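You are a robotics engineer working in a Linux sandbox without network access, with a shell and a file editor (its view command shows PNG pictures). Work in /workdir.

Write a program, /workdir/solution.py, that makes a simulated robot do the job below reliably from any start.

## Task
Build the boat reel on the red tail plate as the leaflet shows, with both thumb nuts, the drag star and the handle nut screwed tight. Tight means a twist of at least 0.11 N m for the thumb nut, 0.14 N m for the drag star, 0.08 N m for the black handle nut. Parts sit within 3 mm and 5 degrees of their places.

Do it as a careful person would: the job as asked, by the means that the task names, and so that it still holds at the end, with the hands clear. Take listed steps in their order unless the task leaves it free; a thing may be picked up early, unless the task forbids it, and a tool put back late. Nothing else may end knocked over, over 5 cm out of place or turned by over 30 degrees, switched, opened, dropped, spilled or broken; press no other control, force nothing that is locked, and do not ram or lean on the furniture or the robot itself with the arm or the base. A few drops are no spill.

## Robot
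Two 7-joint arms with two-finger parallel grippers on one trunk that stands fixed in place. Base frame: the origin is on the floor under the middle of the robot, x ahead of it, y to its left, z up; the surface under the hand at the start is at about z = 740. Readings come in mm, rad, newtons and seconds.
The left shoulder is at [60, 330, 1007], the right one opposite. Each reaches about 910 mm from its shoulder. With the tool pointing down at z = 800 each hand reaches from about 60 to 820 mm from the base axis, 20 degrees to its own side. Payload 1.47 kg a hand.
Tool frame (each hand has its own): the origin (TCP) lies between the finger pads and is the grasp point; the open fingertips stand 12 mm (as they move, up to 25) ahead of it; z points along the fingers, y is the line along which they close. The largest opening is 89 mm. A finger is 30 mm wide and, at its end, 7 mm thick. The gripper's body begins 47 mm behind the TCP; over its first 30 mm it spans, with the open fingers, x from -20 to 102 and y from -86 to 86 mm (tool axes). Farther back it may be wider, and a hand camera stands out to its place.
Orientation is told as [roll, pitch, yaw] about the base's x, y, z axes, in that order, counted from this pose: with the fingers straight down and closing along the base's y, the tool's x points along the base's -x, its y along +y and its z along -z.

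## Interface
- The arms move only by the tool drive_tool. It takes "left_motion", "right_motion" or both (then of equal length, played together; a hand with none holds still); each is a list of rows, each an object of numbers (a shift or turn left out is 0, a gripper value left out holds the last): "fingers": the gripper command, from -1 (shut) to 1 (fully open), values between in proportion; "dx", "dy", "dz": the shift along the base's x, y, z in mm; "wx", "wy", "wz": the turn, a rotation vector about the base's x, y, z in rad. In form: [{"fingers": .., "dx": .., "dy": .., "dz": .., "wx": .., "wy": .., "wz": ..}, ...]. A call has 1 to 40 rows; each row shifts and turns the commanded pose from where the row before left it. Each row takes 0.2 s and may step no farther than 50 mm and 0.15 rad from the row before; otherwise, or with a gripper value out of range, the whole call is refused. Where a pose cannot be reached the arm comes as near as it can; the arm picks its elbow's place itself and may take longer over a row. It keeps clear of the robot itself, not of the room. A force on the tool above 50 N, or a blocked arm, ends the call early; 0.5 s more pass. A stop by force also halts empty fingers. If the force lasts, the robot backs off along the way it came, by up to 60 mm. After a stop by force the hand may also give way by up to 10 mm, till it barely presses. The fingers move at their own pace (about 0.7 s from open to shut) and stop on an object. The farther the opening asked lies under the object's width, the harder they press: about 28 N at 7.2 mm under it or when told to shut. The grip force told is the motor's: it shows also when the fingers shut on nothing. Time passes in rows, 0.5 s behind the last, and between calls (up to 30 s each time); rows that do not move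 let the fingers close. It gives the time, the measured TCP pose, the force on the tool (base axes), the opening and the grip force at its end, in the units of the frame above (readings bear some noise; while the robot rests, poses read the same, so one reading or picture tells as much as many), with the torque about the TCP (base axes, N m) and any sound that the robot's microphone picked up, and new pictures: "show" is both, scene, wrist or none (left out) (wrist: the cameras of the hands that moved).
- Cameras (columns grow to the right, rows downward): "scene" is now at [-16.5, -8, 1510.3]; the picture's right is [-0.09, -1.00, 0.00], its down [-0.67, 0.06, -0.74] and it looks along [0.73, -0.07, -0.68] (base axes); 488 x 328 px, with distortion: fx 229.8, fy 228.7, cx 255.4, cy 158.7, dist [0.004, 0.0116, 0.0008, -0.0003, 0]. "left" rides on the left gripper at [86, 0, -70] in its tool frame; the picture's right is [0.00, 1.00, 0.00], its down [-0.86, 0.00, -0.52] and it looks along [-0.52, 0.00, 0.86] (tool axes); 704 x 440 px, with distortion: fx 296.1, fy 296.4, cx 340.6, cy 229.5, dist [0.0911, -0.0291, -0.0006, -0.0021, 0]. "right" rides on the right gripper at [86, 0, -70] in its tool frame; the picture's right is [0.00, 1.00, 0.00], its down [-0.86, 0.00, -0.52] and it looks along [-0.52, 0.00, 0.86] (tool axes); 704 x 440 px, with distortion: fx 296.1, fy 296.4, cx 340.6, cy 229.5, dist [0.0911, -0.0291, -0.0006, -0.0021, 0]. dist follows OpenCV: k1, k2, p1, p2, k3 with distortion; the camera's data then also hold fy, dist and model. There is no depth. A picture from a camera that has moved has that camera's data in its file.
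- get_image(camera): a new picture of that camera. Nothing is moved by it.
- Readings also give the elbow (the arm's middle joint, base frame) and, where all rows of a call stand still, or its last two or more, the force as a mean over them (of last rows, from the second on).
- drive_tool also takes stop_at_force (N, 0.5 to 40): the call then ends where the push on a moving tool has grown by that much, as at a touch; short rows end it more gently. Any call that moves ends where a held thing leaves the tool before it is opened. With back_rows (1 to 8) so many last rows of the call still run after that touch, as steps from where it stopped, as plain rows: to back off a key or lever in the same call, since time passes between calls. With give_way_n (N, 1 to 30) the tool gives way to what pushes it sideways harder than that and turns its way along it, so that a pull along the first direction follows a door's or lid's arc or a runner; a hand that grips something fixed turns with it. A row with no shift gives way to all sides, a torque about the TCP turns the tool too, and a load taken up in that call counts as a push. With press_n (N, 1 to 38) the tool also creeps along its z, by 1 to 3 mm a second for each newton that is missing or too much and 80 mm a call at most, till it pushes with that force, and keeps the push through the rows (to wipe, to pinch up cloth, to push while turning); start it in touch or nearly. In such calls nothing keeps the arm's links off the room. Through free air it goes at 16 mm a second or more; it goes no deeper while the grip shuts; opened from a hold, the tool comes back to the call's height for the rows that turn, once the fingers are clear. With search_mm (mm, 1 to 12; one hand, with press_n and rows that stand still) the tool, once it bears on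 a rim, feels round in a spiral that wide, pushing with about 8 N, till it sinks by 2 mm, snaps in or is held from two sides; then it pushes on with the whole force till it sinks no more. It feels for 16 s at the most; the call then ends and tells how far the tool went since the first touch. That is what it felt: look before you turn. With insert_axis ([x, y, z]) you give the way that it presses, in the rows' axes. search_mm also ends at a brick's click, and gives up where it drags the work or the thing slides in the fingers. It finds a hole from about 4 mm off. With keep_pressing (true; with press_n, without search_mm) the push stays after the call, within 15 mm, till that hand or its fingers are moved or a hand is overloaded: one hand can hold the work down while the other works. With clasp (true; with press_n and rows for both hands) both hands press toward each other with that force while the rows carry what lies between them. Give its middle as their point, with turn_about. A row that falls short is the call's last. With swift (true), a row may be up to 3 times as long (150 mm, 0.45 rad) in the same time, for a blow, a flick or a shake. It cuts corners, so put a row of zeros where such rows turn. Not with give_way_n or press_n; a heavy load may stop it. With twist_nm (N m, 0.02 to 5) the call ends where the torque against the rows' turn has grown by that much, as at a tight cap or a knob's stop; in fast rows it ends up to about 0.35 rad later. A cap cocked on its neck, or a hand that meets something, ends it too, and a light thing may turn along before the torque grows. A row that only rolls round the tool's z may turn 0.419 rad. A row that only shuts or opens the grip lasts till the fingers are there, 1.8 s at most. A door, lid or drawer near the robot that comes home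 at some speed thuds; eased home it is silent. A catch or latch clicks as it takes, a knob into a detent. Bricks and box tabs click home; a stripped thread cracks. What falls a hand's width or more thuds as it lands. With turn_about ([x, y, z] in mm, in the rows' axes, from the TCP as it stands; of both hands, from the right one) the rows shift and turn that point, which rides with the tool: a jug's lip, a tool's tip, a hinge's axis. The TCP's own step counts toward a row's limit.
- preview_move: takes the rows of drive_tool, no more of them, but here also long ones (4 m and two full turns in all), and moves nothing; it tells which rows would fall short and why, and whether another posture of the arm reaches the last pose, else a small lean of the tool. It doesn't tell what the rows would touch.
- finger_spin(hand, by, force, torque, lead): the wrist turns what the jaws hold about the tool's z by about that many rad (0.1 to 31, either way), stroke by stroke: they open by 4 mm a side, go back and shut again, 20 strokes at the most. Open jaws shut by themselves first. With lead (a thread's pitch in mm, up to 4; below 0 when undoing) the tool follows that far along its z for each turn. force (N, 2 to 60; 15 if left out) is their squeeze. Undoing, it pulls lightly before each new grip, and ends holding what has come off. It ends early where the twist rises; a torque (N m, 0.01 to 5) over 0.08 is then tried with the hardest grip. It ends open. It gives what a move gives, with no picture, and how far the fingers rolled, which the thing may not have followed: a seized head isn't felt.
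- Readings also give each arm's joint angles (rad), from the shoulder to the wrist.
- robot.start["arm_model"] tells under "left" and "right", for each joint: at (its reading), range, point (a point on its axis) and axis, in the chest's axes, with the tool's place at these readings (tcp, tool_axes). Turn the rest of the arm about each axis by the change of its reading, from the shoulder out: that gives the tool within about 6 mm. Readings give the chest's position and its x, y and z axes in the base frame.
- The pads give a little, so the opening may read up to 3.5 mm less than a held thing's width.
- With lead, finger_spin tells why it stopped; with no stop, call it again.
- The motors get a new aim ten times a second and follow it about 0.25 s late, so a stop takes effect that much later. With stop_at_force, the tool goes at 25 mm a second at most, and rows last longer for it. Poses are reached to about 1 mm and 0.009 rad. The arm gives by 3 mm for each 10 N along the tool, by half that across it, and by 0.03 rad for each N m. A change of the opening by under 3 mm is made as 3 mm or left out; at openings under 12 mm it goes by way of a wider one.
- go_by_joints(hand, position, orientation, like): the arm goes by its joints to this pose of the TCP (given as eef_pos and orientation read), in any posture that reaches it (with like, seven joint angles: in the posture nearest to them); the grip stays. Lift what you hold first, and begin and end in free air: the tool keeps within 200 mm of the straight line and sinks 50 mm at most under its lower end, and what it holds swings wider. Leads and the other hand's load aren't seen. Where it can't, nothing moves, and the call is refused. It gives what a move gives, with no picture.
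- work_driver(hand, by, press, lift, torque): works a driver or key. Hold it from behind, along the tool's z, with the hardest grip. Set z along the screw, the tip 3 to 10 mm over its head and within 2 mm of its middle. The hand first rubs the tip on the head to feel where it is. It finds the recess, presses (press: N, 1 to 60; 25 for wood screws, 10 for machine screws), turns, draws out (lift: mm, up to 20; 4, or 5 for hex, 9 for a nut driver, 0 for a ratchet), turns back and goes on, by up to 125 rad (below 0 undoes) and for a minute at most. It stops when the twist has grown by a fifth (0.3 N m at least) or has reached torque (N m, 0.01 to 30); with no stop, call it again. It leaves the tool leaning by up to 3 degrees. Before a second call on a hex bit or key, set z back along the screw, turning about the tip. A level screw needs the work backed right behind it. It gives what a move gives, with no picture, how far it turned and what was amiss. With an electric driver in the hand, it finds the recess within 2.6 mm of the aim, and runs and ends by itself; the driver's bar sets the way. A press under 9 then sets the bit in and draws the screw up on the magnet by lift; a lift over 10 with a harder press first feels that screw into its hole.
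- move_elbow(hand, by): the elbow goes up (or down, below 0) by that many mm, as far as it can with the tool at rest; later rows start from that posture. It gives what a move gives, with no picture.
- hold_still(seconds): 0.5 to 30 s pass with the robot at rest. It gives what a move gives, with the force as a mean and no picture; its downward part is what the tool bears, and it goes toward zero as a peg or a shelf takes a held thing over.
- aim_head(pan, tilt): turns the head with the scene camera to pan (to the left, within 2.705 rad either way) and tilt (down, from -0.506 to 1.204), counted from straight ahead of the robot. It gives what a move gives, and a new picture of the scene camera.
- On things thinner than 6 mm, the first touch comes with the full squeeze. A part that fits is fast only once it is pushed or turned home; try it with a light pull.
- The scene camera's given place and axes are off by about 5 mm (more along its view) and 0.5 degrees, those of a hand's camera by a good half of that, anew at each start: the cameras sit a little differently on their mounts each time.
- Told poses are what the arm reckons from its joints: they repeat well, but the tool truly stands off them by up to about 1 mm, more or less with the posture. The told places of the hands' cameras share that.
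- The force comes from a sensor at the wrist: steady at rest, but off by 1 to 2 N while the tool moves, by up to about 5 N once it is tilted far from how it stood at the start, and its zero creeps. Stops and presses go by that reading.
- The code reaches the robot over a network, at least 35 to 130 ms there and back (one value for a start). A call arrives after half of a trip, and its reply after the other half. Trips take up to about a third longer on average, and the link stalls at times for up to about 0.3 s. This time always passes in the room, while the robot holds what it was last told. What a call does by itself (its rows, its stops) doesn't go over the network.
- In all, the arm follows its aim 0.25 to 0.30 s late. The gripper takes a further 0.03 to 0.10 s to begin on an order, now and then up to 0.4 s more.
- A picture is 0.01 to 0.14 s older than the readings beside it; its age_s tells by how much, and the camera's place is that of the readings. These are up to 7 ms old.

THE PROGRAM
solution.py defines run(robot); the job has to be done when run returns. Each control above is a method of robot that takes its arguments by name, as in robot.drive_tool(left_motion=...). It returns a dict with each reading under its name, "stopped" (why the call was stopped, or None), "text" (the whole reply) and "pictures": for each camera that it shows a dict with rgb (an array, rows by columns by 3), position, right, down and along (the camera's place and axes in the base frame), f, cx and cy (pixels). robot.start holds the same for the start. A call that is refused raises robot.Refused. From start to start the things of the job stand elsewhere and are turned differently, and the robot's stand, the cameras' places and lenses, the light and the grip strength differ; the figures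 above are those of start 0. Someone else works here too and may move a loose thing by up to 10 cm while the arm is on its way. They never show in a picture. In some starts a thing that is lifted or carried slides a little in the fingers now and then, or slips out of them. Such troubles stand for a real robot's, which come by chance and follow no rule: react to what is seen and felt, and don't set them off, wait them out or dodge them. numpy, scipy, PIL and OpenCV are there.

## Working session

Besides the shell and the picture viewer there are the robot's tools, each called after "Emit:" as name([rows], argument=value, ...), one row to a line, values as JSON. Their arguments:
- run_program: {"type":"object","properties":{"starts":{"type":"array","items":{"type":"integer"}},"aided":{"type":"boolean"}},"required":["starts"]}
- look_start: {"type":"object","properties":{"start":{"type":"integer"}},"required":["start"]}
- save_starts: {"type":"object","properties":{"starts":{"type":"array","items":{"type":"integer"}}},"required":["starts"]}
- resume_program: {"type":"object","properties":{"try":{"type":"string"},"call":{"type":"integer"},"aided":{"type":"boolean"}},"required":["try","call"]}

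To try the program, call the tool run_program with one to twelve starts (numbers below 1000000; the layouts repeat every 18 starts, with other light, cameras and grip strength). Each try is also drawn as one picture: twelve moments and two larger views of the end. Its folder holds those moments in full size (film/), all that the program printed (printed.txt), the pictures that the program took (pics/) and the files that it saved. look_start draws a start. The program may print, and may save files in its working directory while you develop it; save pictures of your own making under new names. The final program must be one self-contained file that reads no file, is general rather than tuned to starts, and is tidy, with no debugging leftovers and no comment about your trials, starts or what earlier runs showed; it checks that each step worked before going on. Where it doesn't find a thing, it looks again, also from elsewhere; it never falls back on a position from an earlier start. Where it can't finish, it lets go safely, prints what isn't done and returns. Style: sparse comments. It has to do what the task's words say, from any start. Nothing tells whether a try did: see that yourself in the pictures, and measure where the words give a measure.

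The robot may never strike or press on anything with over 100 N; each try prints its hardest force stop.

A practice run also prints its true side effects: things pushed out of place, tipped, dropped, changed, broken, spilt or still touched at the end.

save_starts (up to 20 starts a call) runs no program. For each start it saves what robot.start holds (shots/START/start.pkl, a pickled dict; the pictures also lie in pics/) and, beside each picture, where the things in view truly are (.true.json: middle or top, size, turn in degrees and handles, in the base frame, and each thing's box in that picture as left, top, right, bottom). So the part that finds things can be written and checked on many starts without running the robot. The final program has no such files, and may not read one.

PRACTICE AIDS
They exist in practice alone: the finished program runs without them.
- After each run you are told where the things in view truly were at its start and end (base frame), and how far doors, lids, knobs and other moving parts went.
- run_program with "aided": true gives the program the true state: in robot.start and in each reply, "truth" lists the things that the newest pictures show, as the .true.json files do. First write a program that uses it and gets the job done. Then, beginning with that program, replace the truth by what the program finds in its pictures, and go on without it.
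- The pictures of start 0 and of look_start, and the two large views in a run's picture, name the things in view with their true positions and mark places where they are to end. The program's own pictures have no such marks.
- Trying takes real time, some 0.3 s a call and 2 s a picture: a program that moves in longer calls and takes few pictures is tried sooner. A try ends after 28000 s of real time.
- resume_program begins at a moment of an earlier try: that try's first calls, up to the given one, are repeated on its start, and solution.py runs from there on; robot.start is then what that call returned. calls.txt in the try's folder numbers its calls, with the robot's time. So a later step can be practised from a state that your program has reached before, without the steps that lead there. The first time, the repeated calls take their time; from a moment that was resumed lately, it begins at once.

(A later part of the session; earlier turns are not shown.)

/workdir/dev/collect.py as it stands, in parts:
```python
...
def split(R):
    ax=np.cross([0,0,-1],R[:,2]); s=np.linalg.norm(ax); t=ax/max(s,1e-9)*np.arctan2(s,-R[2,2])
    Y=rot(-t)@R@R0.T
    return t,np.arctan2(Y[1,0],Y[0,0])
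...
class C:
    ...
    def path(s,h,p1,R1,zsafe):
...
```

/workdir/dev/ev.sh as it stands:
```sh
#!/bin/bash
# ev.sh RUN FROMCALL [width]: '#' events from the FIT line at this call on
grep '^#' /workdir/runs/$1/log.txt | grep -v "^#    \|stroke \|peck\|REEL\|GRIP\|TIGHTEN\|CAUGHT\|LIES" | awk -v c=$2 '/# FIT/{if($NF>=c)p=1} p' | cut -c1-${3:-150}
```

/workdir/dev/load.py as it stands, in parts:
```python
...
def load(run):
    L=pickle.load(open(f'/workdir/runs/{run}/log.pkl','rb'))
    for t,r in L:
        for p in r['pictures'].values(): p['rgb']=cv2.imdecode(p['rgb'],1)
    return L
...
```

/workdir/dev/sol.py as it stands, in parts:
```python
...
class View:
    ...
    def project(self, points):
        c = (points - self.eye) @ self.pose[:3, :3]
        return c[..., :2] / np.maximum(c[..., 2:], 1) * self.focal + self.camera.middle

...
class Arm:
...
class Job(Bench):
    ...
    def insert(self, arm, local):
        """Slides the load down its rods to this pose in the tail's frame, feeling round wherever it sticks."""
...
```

```bash
cd /workdir; L=runs/030_start121/log.txt; n=$(grep -n "INDUCED DROP bridge" $L | cut -d: -f1); sed -n "$n,\$p" $L | grep "^#" | grep -v "LIES" | cut -c1-140 | awk '/peck/{c++; if(c>7)next} !/peck/{c=0} {print}' | head -60; for s in 95 119 112; do echo == $s; dev/ev.sh 030_start$s 0 130 | awk '/# FIT/{q=0} /INDUCED/{q=1} q' | grep -v "GO FAILED\|INSERT False\|PICK True\|STROKES\|BITES" | cut -c1-110 | uniq | head -48; done
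```

```text
# INDUCED DROP bridge plate 4 mm before
# GO FAILED [589 -74 885 ln0 sp603 ro-0.4] 0.35 0.81 0.50 1.14 -0.37 1.28 -0.21
# INSERT False h54.7
# HEIGHT None [582.0 -42.7 802.9] t159 y-177 TRUE d[17.0 -16.3 60.1] t21 y0 z807
# INSPECT 11s bridge plate False None
# INSPECT 5s bridge plate True [593.3 -41.6 872.2] t15 y12 TRUE d[-0.3 -0.4 -1.2] t16 y13 z821
# PLAN 1s bridge plate right  c-0.4 [598 -67 879 ln2 sp545 ro1.1] [588 -77 846 ln15 sp478 ro1.1] goal z811 t0 tipz 11.0
# PICK True
# GRIP moved 0.3 -1.4 -0.0 -0.0 -0.0 -0.2 e0.55 n163 [589.3 -51.9 886.1] t0 y1 TRUE d[-0.3 0.9 -3.1] t3 y0 z845
# REEL [588.7 -50.2 752.7] y0.6 TRUE 596 -54 y2 z758
# peck h35.4 at 1.7 0.5 F 0.6 -0.8 -0.5 STOP
# peck h30.6 at -0.9 0.5 F 0.6 -1.2 -1.5 STOP
# peck h30.9 at -0.1 -1.8 F 0.6 -1.0 -1.5 STOP
# peck h33.2 at 1.9 2.2 F 0.4 -0.9 -1.2 STOP
# peck h35.4 at -2.3 -0.7 F -0.4 0.1 -1.8 STOP
# peck h29.9 at 3.1 -1.9 F 0.3 -0.6 -1.0 STOP
# peck h29.9 at -0.2 2.7 F 0.3 -1.4 -1.3 STOP
# INSERT False h46.6
# GRIP moved 0.6 -0.4 -0.0 -0.0 -0.0 -0.1 e0.33 n177 [389.3 0.6 798.6] t0 y45 TRUE d[-0.3 2.4 3.4] t3 y38 z765
# INSPECT 1s bridge plate True [390.5 1.0 774.9] t0 y38 TRUE d[-0.5 -0.0 -0.9] t0 y38 z740
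# PLAN 1s bridge plate right  c-0.7 [405 -17 781 ln0 sp390 ro-0.1] [589 -73 851 ln0 sp520 ro-0.4] goal z811 t0 tipz 16.0
# PICK True
# GO FAILED [590 -73 892 ln0 sp529 ro-0.4] 0.35 0.21 0.29 2.04 -0.08 0.91 0.23
# INSERT False h33.0
# INSPECT 2s bridge plate True [390.6 3.6 774.9] t0 y31 TRUE d[-0.6 -0.6 -0.9] t0 y29 z740
# PLAN 1s bridge plate right  c-0.5 [402 -16 781 ln0 sp389 ro-0.7] [589 -73 851 ln0 sp520 ro-1.0] goal z811 t0 tipz 16.0
# PICK True
# GRIP moved 0.4 0.9 0.0 0.0 -0.0 -0.0 e0.67 n151 [589.3 -48.5 885.3] t0 y1 TRUE d[-1.3 -0.5 -1.3] t4 y2 z846
# REEL [588.3 -50.4 752.7] y0.6 TRUE 596 -53 y-11 z749
# peck h38.6 at 0.1 0.4 F -0.3 -1.0 -0.5 STOP
# peck h31.7 at -0.1 1.0 F -0.3 -0.9 -1.0 STOP
# peck h31.6 at 0.2 -1.4 F -0.5 -1.1 0.4 STOP
# peck h31.8 at 1.4 1.7 F -0.4 -1.0 0.7 STOP
# peck h31.4 at -1.9 -0.5 F -0.4 -0.9 0.5 STOP
# peck h31.7 at 1.5 -0.7 F -0.4 -1.1 0.4 STOP
# peck h31.4 at -0.5 1.5 F -0.2 -0.8 0.3 STOP
# GRIP moved -4.2 1.9 2.5 3.5 6.4 1.2 e0.49 n139 [584.6 -49.9 883.4] t7 y2 TRUE d[-1.6 -0.1 2.6] t6 y4 z844
# REEL [588.2 -49.9 752.7] y0.5 TRUE 596 -52 y-11 z749
# peck h32.2 at -0.0 0.1 F -0.6 -1.1 0.9 STOP
# peck h32.2 at -1.0 1.1 F -0.9 -0.9 0.1 STOP
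# peck h32.4 at 0.1 -1.1 F -0.8 -0.9 0.3 STOP
# peck h32.1 at 0.7 1.2 F -0.7 -0.7 0.1 STOP
# peck h31.9 at -1.7 0.1 F -0.9 -0.8 0.1 STOP
# peck h32.4 at 1.8 -1.3 F -0.8 -0.9 0.2 STOP
# peck h32.1 at -0.8 3.0 F -0.9 -1.0 0.3 STOP
# INSERT False h47.1
# GRIP moved -0.1 0.2 0.0 0.0 -0.0 0.0 e0.45 n142 [389.2 -1.3 799.6] t0 y135 TRUE d[1.8 -0.7 4.4] t6 y137 z763
# INSPECT 1s bridge plate True [390.9 2.1 774.9] t0 y138 TRUE d[0.1 -1.1 -0.9] t0 y137 z740
# PLAN 1s bridge plate right  c-0.6 [406 19 781 ln0 sp416 ro1.4] [588 -73 851 ln0 sp520 ro-0.7] goal z811 t0 tipz 16.0
# PICK True
# GRIP moved 0.5 0.7 0.0 0.0 -0.0 -0.0 e0.58 n157 [587.8 -49.8 885.4] t0 y0 TRUE d[-0.8 -0.2 -1.4] t4 y2 z846
# REEL [588.2 -50.4 752.7] y0.6 TRUE 596 -52 y-11 z749
# peck h37.3 at 0.6 0.6 F -0.5 -0.9 0.3 STOP
# peck h31.9 at -0.3 0.6 F -0.4 -0.6 0.1 STOP
# peck h32.5 at 0.4 -0.6 F -0.3 -0.6 0.2 STOP
# peck h32.2 at 0.8 1.6 F -0.2 -0.8 0.0 STOP
# peck h32.0 at -2.0 -0.2 F 0.1 -0.9 -0.1 STOP
# peck h32.4 at 1.6 -0.5 F -0.6 -0.7 0.3 STOP
# peck h32.1 at -0.3 2.1 F -0.3 -0.7 0.0 STOP
# GRIP moved -1.0 0.3 1.3 0.4 0.7 -0.2 e0.50 n160 [584.5 -49.4 882.7] t1 y0 TRUE d[-0.5 -0.6 3.3] t5 y2 z846
== 95
# INDUCED DROP pillar 135 mm before
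# INSPECT 1s pillar True [688.2 68.7 773.9] t0 y-114 TRUE d[0.8 1.3 0.1] t0 y22 z752
# PLAN 6s pillar left  c0.8 [692 63 787 ln5 sp592 ro-0.5] [635 -50 801 ln5 sp597 ro0.6] goal z766 t0 tipz 10.5
# INSERT True h-0.2
# HEIGHT -0.9214405619122772 [627.9 -49.7 788.0] t0 y-165 TRUE d[2.1 0.7 0.0] t0 y75 z766
# INDUCED DROP bridge plate 70 mm before
# INSPECT 7s bridge plate False [599.2 37.2 798.1] t59 y-13 TRUE d[-0.2 0.8 -0.1] t60 y-45 z726
# INSPECT 3s bridge plate True [598.3 37.9 797.8] t59 y-12 TRUE d[0.7 0.1 0.2] t60 y-45 z726
# PLAN 3s bridge plate left  c1.2 [586 32 819 ln59 sp463 ro-0.5] [587 -74 851 ln5 sp587 ro1.2] goal z810 t0 ti
# INSERT True h-1.7
# HEIGHT -0.2377812523159264 [589.1 -49.9 845.0] t0 y0 TRUE d[0.9 -0.1 -0.0] t0 y0 z810
# INDUCED DROP main gear 40 mm before
# INSPECT 4s main gear False None
# INSPECT 3s main gear True [611.4 -60.2 819.1] t0 y120 TRUE d[-1.4 -1.8 -1.1] t180 y62 z814
# PLAN 2s main gear right  c1.0 [617 -60 842 ln0 sp551 ro-0.4] [591 -67 841 ln0 sp523 ro0.8] goal z814 t0 tipz
# INSERT True h0.8
# HEIGHT 0.2831125995523962 [591.2 -72.9 818.1] t0 y-45 TRUE d[-1.2 -1.1 -0.1] t180 y132 z814
# INDUCED DROP side cover 52 mm before
# INSPECT 8s side cover False [411.8 -186.6 770.2] t21 y-149 TRUE d[164.2 100.6 68.8] t67 y-51 z783
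# INSPECT 1s side cover False None
# INSPECT 7s side cover True [577.1 -83.6 841.1] t62 y-14 TRUE d[-1.1 -2.4 -2.1] t67 y-51 z783
# PLAN 2s side cover left  c3.8 [566 -120 845 ln31 sp569 ro-0.6] [590 -67 864 ln40 sp518 ro-1.6] goal z814 t0 
# PICK False
# INSPECT 4s side cover True [577.8 -85.8 838.7] t68 y134 TRUE d[0.2 -1.2 0.3] t68 y-85 z773
# PLAN 1s side cover right  c3.6 [580 -115 866 ln61 sp413 ro1.3] [590 -72 863 ln10 sp506 ro-1.9] goal z814 t0 
# PICK False
# INSPECT 4s side cover True [581.4 -86.0 839.2] t67 y-65 TRUE d[-2.4 -1.0 -1.2] t68 y-83 z773
# PLAN 1s side cover right  c3.3 [545 -110 838 ln62 sp380 ro-1.2] [595 -78 863 ln5 sp518 ro-1.3] goal z814 t0 
# PICK False
# INSPECT 5s side cover True [581.2 -86.5 838.7] t68 y-33 TRUE d[-2.2 -0.5 -0.7] t67 y-83 z773
# PLAN 1s side cover right  c4.0 [557 -119 829 ln59 sp391 ro1.9] [590 -75 863 ln10 sp543 ro1.0] goal z814 t0 t
# INSPECT 1s side cover True [408.0 -2.1 755.0] t0 y-55 TRUE d[-1.0 -0.9 -0.0] t0 y-54 z740
# PLAN 1s side cover right  c1.0 [392 -14 787 ln0 sp383 ro-0.2] [593 -70 861 ln0 sp527 ro1.1] goal z814 t0 tip
# INSERT True h0.6
# HEIGHT -1.0855709944012233 [592.6 -50.0 829.1] t0 y-0 TRUE d[-1.6 1.0 -0.1] t0 y0 z814
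# INDUCED DROP thumb nut 19 mm before
# INSPECT 4s thumb nut False None
# INSPECT 2s thumb nut True [558.4 -69.3 839.4] t2 y98 TRUE d[-1.4 -0.7 -0.4] t0 y-160 z834
# PLAN 2s thumb nut right  c3.5 [560 -71 866 ln16 sp446 ro-0.9] [551 -48 865 ln15 sp488 ro1.5] goal z834 t0 ti
# INSERT True h5.2
# SCREWED True [552.8 -48.6 838.9] t0 y115 TRUE d[-1.8 -0.4 4.1] t0 y-131 z839
# SCREWED True [631.9 -49.6 838.9] t0 y169 TRUE d[-1.9 -1.4 0.1] t0 y-158 z834
# SCREWED True [553.4 -48.4 838.8] t0 y112 TRUE d[-1.4 -0.6 0.2] t0 y-34 z834
# INDUCED DROP handle nut 45 mm before
# INSPECT 6s handle nut False [643.5 -195.5 763.1] t103 y76 TRUE d[-2.5 -2.5 -2.1] t90 y-40 z752
# INSPECT 1s handle nut True [642.7 -197.8 762.4] t104 y66 TRUE d[-1.7 -0.2 -1.4] t90 y-40 z752
# PLAN 4s handle nut right PARK c10.6 [636 -194 783 ln26 sp459 ro1.8] [419 7 769 ln48 sp404 ro-2.2] goal z750 
# INSPECT 1s handle nut True [429.0 0.2 747.4] t0 y-131 TRUE d[0.0 -0.2 0.6] t0 y155 z740
== 119
# INDUCED DROP spool 13 mm before
# INSPECT 5s spool False [569.9 27.5 772.7] t30 y-106 TRUE d[-0.9 -0.5 0.3] t150 y102 z737
# INSPECT 2s spool True [569.5 27.9 772.6] t30 y43 TRUE d[-0.5 -0.9 0.4] t150 y102 z737
# PLAN 18s spool left  c3.4 [575 47 795 ln34 sp481 ro0.7] [585 -55 817 ln5 sp575 ro-1.7] goal z766 t0 tipz 29.
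# INSERT True h0.7
# HEIGHT 0.772239649678454 [590.3 -49.3 787.4] t0 y90 TRUE d[-0.3 0.3 -0.4] t180 y-78 z766
# INDUCED DROP pillar 66 mm before
# INSPECT 3s pillar True [535.8 12.5 773.8] t0 y-159 TRUE d[1.2 -0.5 0.2] t0 y86 z752
# PLAN 3s pillar left  c-0.1 [528 16 785 ln5 sp467 ro0.1] [543 -49 799 ln5 sp522 ro0.7] goal z766 t0 tipz 8.0
# INSERT True h-0.8
# HEIGHT -0.2224340352507852 [550.9 -48.7 788.0] t0 y150 TRUE d[1.1 -0.3 -0.0] t0 y112 z766
# INDUCED DROP pinion 47 mm before
# INSPECT 5s pinion False None
# INSPECT 1s pinion True [825.7 223.7 746.0] t0 y69 TRUE d[-0.7 -0.7 1.0] t90 y-24 z738
# PLAN 2s pinion left  c3.9 [822 230 771 ln40 sp614 ro-1.4] [590 -42 845 ln40 sp507 ro-1.6] goal z814 t0 tipz 
# INSPECT 1s pinion True [451.8 -2.7 747.5] t90 y104 TRUE d[-0.8 -0.3 -0.5] t90 y15 z738
# PLAN 9s pinion right PARK c8.0 [467 1 769 ln12 sp496 ro-0.4] [440 4 773 ln48 sp411 ro-2.2] goal z743 t30 tip
# PICK False
# INSPECT 1s pinion True [450.9 -0.8 746.0] t0 y-167 TRUE d[-0.9 -0.2 1.0] t90 y18 z737
# PLAN 1s pinion right  c0.2 [451 -1 768 ln0 sp435 ro0.6] [591 -49 842 ln0 sp531 ro1.1] goal z814 t0 tipz 3.0
# PICK False
# INSPECT 1s pinion True [453.3 -6.8 746.0] t0 y110 TRUE d[-1.3 -1.2 1.0] t90 y18 z739
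# PLAN 1s pinion right  c0.2 [453 -7 768 ln0 sp433 ro1.2] [591 -49 842 ln0 sp531 ro1.1] goal z814 t0 tipz 3.0
# INSPECT 1s pinion True [443.5 -4.7 746.8] t88 y32 TRUE d[-0.5 -0.3 0.2] t90 y-59 z739
# PLAN 8s pinion right PARK c8.1 [437 6 769 ln10 sp440 ro1.2] [439 5 771 ln48 sp411 ro-2.2] goal z743 t30 tipz
# INSPECT 1s pinion True [446.4 3.4 746.0] t0 y146 TRUE d[-1.4 -0.4 -0.0] t0 y77 z740
# PLAN 1s pinion right  c0.3 [446 3 768 ln0 sp434 ro-1.1] [592 -49 842 ln0 sp532 ro1.1] goal z814 t0 tipz 3.0
# INSERT True h0.7
# HEIGHT 0.257799105781487 [592.5 -49.6 820.2] t0 y150 TRUE d[-1.5 -0.4 -0.2] t0 y-163 z814
# INDUCED DROP spacer 29 mm before
# INSPECT 5s spacer False [465.1 -127.6 749.9] t105 y115 TRUE d[-0.1 -0.4 0.1] t105 y-166 z731
# INSPECT 1s spacer True [464.6 -127.5 748.8] t105 y112 TRUE d[0.4 -0.5 1.2] t105 y-166 z731
# PLAN 1s spacer left PARK c9.3 [447 -135 767 ln63 sp535 ro2.2] [443 -19 771 ln32 sp573 ro-0.3] goal z743 t10 
# INSPECT 1s spacer True [436.6 -1.0 750.5] t0 y74 TRUE d[-0.6 0.0 -0.5] t0 y147 z740
# PLAN 1s spacer left  c-0.2 [437 -1 770 ln0 sp425 ro-0.1] [593 -72 856 ln0 sp599 ro0.1] goal z825 t0 tipz 5.5
# INSERT True h3.1
# HEIGHT -0.007666243963853958 [591.6 -72.6 835.7] t0 y165 TRUE d[-0.6 0.6 0.3] t0 y162 z825
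# INDUCED DROP thumb nut 5 mm before
# HEIGHT None [509.1 -100.5 744.8] t0 y64 TRUE d[120.9 50.5 94.2] t0 y54 z834
# INSPECT 1s thumb nut True [509.1 -100.6 744.8] t0 y67 TRUE d[-1.1 -0.4 0.2] t180 y31 z740
# PLAN 1s thumb nut left  c4.4 [500 -97 768 ln5 sp557 ro0.4] [542 -49 862 ln5 sp565 ro0.6] goal z834 t0 tipz 3
# INSERT True h1.2
# HEIGHT 0.6590643695348035 [552.4 -49.1 838.9] t0 y-151 TRUE d[-0.4 0.1 0.1] t180 y-45 z834
# HEIGHT 0.0027340950587131374 [552.5 -49.0 838.9] t0 y-151 TRUE d[-0.5 -0.0 0.1] t180 y-43 z834
# HEIGHT -0.12730763480738005 [552.3 -49.4 838.9] t0 y-151 TRUE d[-0.3 0.4 0.1] t180 y-44 z834
# SCREWED True [552.3 -49.4 838.9] t0 y-151 TRUE d[-0.3 0.4 0.1] t180 y-44 z834
# SCREWED True [630.1 -50.8 838.9] t0 y170 TRUE d[-0.1 0.8 0.1] t0 y54 z834
# HEIGHT 0.23005253399389858 [552.7 -48.8 838.9] t0 y-150 TRUE d[-0.7 0.8 0.1] t180 y-45 z834
== 112
# INDUCED DROP pillar 73 mm before
# INSPECT 7s pillar False [569.9 104.1 745.6] t90 y-90 TRUE d[-1.9 -0.1 0.4] t90 y-180 z738
# INSPECT 1s pillar True [569.3 103.8 745.6] t89 y-87 TRUE d[-1.3 0.2 0.4] t90 y-180 z738
# PLAN 13s pillar right PARK c16.2 [545 104 767 ln5 sp592 ro-0.7] [433 3 768 ln6 sp451 ro0.1] goal z746 t90 ti
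# INSPECT 1s pillar True [450.8 18.7 745.1] t90 y-45 TRUE d[-0.8 0.3 0.9] t90 y-135 z738
# PLAN 14s pillar left  c15.3 [460 28 770 ln30 sp463 ro-2.2] [679 25 836 ln60 sp562 ro1.2] goal z800 t0 tipz 2
# INSERT True h32.0
# HEIGHT 0.2517546966271311 [680.0 -0.3 787.3] t0 y90 TRUE d[-1.0 1.3 0.7] t180 y142 z766
# INDUCED DROP bridge plate 22 mm before
# INSPECT 8s bridge plate False [644.1 96.9 781.9] t6 y9 TRUE d[-4.1 2.1 4.1] t0 y8 z752
# INSPECT 2s bridge plate True [641.3 98.8 786.9] t0 y8 TRUE d[-1.3 0.2 -0.9] t0 y8 z752
# PLAN 2s bridge plate left  c-0.2 [645 76 785 ln0 sp562 ro-1.3] [641 -23 843 ln0 sp609 ro-1.3] goal z809 t0 t
# INSERT True h0.6
# HEIGHT 0.018475057034493148 [641.3 -0.9 844.3] t0 y-0 TRUE d[-1.3 0.9 0.7] t0 y0 z810
# INDUCED DROP drag washer 21 mm before
# INSPECT 5s drag washer False [615.7 -118.4 753.4] t0 y155 TRUE d[-0.7 -0.6 -0.4] t0 y26 z752
# INSPECT 1s drag washer True [615.6 -118.4 753.4] t0 y157 TRUE d[-0.6 -0.6 -0.4] t0 y26 z752
# PLAN 2s drag washer right  c3.9 [613 -120 778 ln0 sp516 ro0.2] [641 -26 850 ln0 sp587 ro0.8] goal z824 t0 ti
# PICK False
# INSPECT 1s drag washer True [605.3 -94.9 741.4] t0 y-116 TRUE d[-1.3 -0.1 -0.4] t0 y38 z740
# PLAN 2s drag washer right  c6.7 [606 -91 767 ln5 sp509 ro-2.0] [642 -27 851 ln5 sp598 ro1.0] goal z824 t0 ti
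# PICK False
# INSPECT 1s drag washer True [604.9 -95.0 741.4] t0 y93 TRUE d[-0.9 -0.0 -0.4] t0 y38 z740
# PLAN NONE
# INSPECT 1s drag washer True [604.6 -94.6 741.4] t0 y6 TRUE d[-0.6 -0.4 -0.4] t0 y38 z740
# PLAN 4s drag washer left PARK c5.7 [605 -92 766 ln0 sp613 ro-0.9] [448 2 766 ln0 sp432 ro0.0] goal z740 t0 t
# INSPECT 1s drag washer True [448.4 0.4 741.4] t0 y49 TRUE d[-0.4 0.6 -0.4] t0 y90 z740
# PLAN 2s drag washer left  c4.3 [448 0 766 ln0 sp433 ro-0.3] [642 -23 850 ln0 sp611 ro-0.8] goal z824 t0 tipz
# INSERT True h0.1
# HEIGHT -1.1057446081160833 [641.7 -22.8 822.8] t0 y-76 TRUE d[-0.7 -0.2 1.2] t0 y72 z822
# INDUCED DROP thumb nut 22 mm before
# INSPECT 7s thumb nut False None
# INSPECT 3s thumb nut True [659.2 -3.4 837.5] t0 y-36 TRUE d[0.8 0.4 1.5] t0 y43 z834
# PLAN 2s thumb nut left  c4.0 [669 -1 862 ln5 sp609 ro0.8] [689 3 862 ln5 sp629 ro1.0] goal z833 t0 tipz 4.0
# INSERT True h3.8
# SCREWED True [680.6 -0.9 838.1] t0 y173 TRUE d[-0.6 0.9 4.9] t0 y-34 z839
# INDUCED DROP drag star 5 mm before
# HEIGHT None [644.9 -103.1 751.0] t22 y-163 TRUE d[0.1 3.1 2.0] t157 y127 z734
# INSPECT 2s drag star True [645.7 -101.0 750.2] t23 y128 TRUE d[-0.7 1.0 2.8] t157 y127 z734
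# PLAN 4s drag star right PARK c3.9 [647 -110 776 ln11 sp570 ro-2.1] [465 11 766 ln12 sp506 ro-0.1] goal z742 
# INSPECT 1s drag star True [452.4 3.3 744.5] t0 y32
# PLAN 0s drag star right  c0.7 [448 -4 764 ln0 sp431 ro0.5] [639 -28 869 ln0 sp587 ro0.7] goal z845 t0 tipz 2
# INSERT True h3.3
# HEIGHT None None
# SCREWED False None
# INSPECT 4s drag star False None
# INSPECT 5s drag star False [759.2 11.5 770.3] t57 y130 TRUE d[-121.2 -34.5 79.7] t180 y140 z846
# Traceback (most recent call last):
```

```bash
cd /workdir; grep -H "SCREWED\|GRIP moved" runs/0*/log.txt | grep "TRUE" | grep -E "SCREWED" | grep -E "t1[0-9][0-9] y" | cut -c1-170 | head; echo; grep -H -B1 "# BITES" runs/02[2-6]*/log.txt runs/030*/log.txt | grep -c . ; for f in runs/01[6-9]*/log.txt runs/02*/log.txt runs/030*/log.txt; do awk -v f=$f '/# FIT/{n=$3 $4} /# INSERT True/ && (n~/thumb|dragstar|handle/){printf "%s %s %s\n", n, $4, f}' $f; done | sed 's/ h/ /' | awk '{k=$1; v=int($2); c[k" "v]++; if((k~/thumb/&&$2<3.2)||(k~/star/&&$2<5.5)) print} END{for(k in c) print k, c[k]}' | sort; grep -n "INSPECT.*thumb nut True \[509\|INSPECT.*drag star True" runs/030_start119/log.txt runs/030_start112/log.txt | cut -c1-120; ls runs/030_start112/pics | tail -150 | head -30 | tr '\n' ' '
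```

```text
runs/030_start119/log.txt:# SCREWED True [552.3 -49.4 838.9] t0 y-151 TRUE d[-0.3 0.4 0.1] t180 y-44 z834
runs/030_start119/log.txt:# SCREWED True [552.7 -49.4 838.9] t0 y-151 TRUE d[-0.7 -0.6 0.1] t180 y63 z834

344
dragstar 14 1
dragstar 3 1
dragstar 3.3 runs/030_start112/log.txt
dragstar 6 9
dragstar 7 24
dragstar 8 6
dragstar 9 1
handlenut 6 15
handlenut 7 19
handlenut 8 4
handlenut 9 1
thumbnut 1 1
thumbnut 1.2 runs/030_start119/log.txt
thumbnut 3 13
thumbnut 4 38
thumbnut 5 25
thumbnut 6 7
thumbnut 7 3
thumbnut 8 1
runs/030_start119/log.txt:1009:# INSPECT 1s thumb nut True [509.1 -100.6 744.8] t0 y67 TRUE d[-1.1 -0.4 0.2] t180 y31 z7
runs/030_start119/log.txt:1447:# INSPECT 1s drag star True [495.1 -304.7 749.2] t16 y167 TRUE d[0.9 0.7 0.8] t17 y96 z73
runs/030_start112/log.txt:1095:# INSPECT 1s drag star True [482.0 -96.1 744.5] t0 y-50 TRUE d[-4.0 2.1 -0.5] t0 y166 z74
runs/030_start112/log.txt:1120:# INSPECT 2s drag star True [645.7 -101.0 750.2] t23 y128 TRUE d[-0.7 1.0 2.8] t157 y127 
runs/030_start112/log.txt:1136:# INSPECT 1s drag star True [452.4 3.3 744.5] t0 y32
945_right.json 945_right.png 946_left.json 946_left.png 946_right.json 946_right.png 947_left.json 947_left.png 947_right.json 947_right.png 948_left.json 948_left.png 948_right.json 948_right.png 949_left.json 949_left.png 949_right.json 949_right.png 950_left.json 950_left.png 950_right.json 950_right.png 951_left.json 951_left.png 951_right.json 951_right.png 952_left.json 952_left.png 952_right.json 952_right.png 
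```

```bash
cd /workdir; cat > dev/crop.py <<'E'
"""crop.py OUT size RUN:call:x,y,z ... : zoomed crops of the logged pictures at these calls round a point"""
import sys,pickle; sys.path.insert(0,'/workdir/dev')
from sol import *
from rec import stream
def pictures(run,calls):
    out={}
    with open(f'/workdir/runs/{run}/log.pkl','rb') as f:
        while True:
            try: t,r=pickle.load(f)
            except Exception: break
            if r['call'][0] in calls and r['pictures']: out[r['call'][0]]=r
    return out
def views_of(run,calls,job=None):
    vs=[]
    for n,r in pictures(run,calls).items():
        for h,p in r['pictures'].items():
            if h=='scene': continue
            p['rgb']=cv2.imdecode(p['rgb'],1)
            a=Arm(h,r); cam=next(x for x in job.arms if x.name==h).camera if job else a.camera
            vs.append(View(cam,p,a.tool,a.opening))
    return vs
if __name__=='__main__':
    rows=[]; S=float(sys.argv[2])
    for spec in sys.argv[3:]:
        run,c,pt=spec.split(':'); a,b=map(int,c.split('-')); P=np.array(eval(pt),float); row=[]
        for v in views_of(run,range(a,b+1))[:5]:
            u=v.project(P); r=S*v.focal[0]/norm(v.eye-P); k=250/(2*r)
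            row.append(cv2.warpAffine(v.rgb,np.array([[k,0,125-k*u[0]],[0,k,125-k*u[1]]]),(250,250),flags=cv2.INTER_CUBIC))
        rows.append(np.hstack(row+[np.zeros((250,250,3),np.uint8)]*(5-len(row))))
    cv2.imwrite(f'/workdir/v/{sys.argv[1]}.png',np.vstack(rows)[...,::-1])
E
grep -B4 "INSPECT.*thumb nut True \[509" runs/030_start119/log.txt | cut -c1-60;  grep -A6 "FIT thumb nut call 557\|FIT thumb nut call 673" runs/030_start119/log.txt | cut -c1-80; grep -A5 "FIT drag star" runs/030_start112/log.txt | cut -c1-80
```

```text
# HEIGHT None [509.1 -100.5 744.8] t0 y64 TRUE d[120.9 50.5 
688 1470.6 thumb_nut  {'swift': True} r[474.9 -107.2 817.1|0
# LIES thumb nut [([630.0, -50.0, 839.0], 0), ([508.0, -101.
689 1473.8 thumb_nut  {'swift': True} r[497.2 -94.9 811.0|-0
# INSPECT 1s thumb nut True [509.1 -100.6 744.8] t0 y67 TRUE
# FIT thumb nut call 557
558 1230.8 thumb_nut  {'swift': True} r[389.8 -184.5 801.2|0.040 -0.148 -2.503] 
559 1233.2 thumb_nut  {'swift': True} r[404.0 -181.0 817.3|0.021 -0.428 2.408] F
# INSPECT 1s thumb nut True [404.7 -181.2 744.8] t0 y-50 TRUE d[-0.7 -0.8 0.2] t
# PLAN 1s thumb nut right  c1.3 [407 -180 769 ln5 sp324 ro0.0] [631 -46 863 ln5 
560 1236.3 thumb_nut  {'swift': True} r[411.9 -178.1 822.9|0.002 -0.091 -2.705] 
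561 1238.3 thumb_nut  {'stop_at_force': 5} r[408.2 -179.9 789.8|0.002 -0.093 -2.
--
# FIT thumb nut call 673
674 1436.8 thumb_nut  {'swift': True} r[597.2 -240.2 807.4|0.307 -0.016 -2.946] 
675 1439.3 thumb_nut  {'swift': True} r[602.9 -232.0 843.0|-0.115 -0.330 1.841] 
# INSPECT 1s thumb nut True [611.8 -249.6 756.8] t0 y92 TRUE d[-0.8 -0.4 0.2] t0
# PLAN 1s thumb nut right  c0.5 [612 -250 780 ln0 sp482 ro-0.0] [552 -49 862 ln0
676 1442.5 thumb_nut  {'swift': True} r[612.2 -250.0 834.5|0.002 -0.002 -2.999] 
677 1444.6 thumb_nut  {'stop_at_force': 5} r[611.9 -249.0 802.0|0.002 -0.002 -3.
# FIT drag star call 719
720 1696.2 drag_star  {'swift': True} r[500.3 -90.4 812.7|0.012 0.056 3.011] F[-
721 1699.4 drag_star  {'swift': True} r[473.6 -108.1 821.6|0.166 -0.124 -1.508] 
# INSPECT 1s drag star True [482.0 -96.1 744.5] t0 y-50 TRUE d[-4.0 2.1 -0.5] t0
# PLAN 0s drag star right  c0.8 [487 -92 764 ln0 sp413 ro-0.1] [644 -16 869 ln0 
722 1702.8 drag_star  {'swift': True} r[486.8 -92.6 819.5|0.002 0.002 -2.756] F[
```

```bash
cd /workdir; ls; wc -l src/*; diff -r src dev/src_030 && echo same
```

```text
alltrue.txt
dev
pics
runs
shots
solution.py
src
start0
v
  209 src/a_geometry.py
  109 src/b_models.py
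  214 src/c_vision.py
  263 src/d_finding.py
  177 src/e_arms.py
  266 src/f_plans.py
  231 src/g_bench.py
  378 src/h_job.py
 1847 total
same
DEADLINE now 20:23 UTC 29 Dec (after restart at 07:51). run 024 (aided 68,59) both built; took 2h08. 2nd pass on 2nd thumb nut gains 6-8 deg
run 025: bare +39 stud also hard stop 2160 (0.11 at 2148). Both nuts now get a second pass
batch 026 (logging version, src in dev/src_026): 76 78 80 81 82 83 84 85 87 88, launched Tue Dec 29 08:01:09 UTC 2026
batch 026: 10/10 built, no side effects, 0 force stops (finished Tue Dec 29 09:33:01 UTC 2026)
tidy final copied to solution.py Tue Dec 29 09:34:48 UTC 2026; batch 027 = 90 91 92 93 95 97 104 107 94 99
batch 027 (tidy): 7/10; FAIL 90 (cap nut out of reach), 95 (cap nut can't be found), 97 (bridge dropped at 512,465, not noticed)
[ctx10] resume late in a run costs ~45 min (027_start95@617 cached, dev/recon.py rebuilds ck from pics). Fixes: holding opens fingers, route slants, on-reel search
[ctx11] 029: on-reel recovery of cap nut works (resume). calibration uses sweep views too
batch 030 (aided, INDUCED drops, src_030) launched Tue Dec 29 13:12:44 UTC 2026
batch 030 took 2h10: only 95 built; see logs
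```

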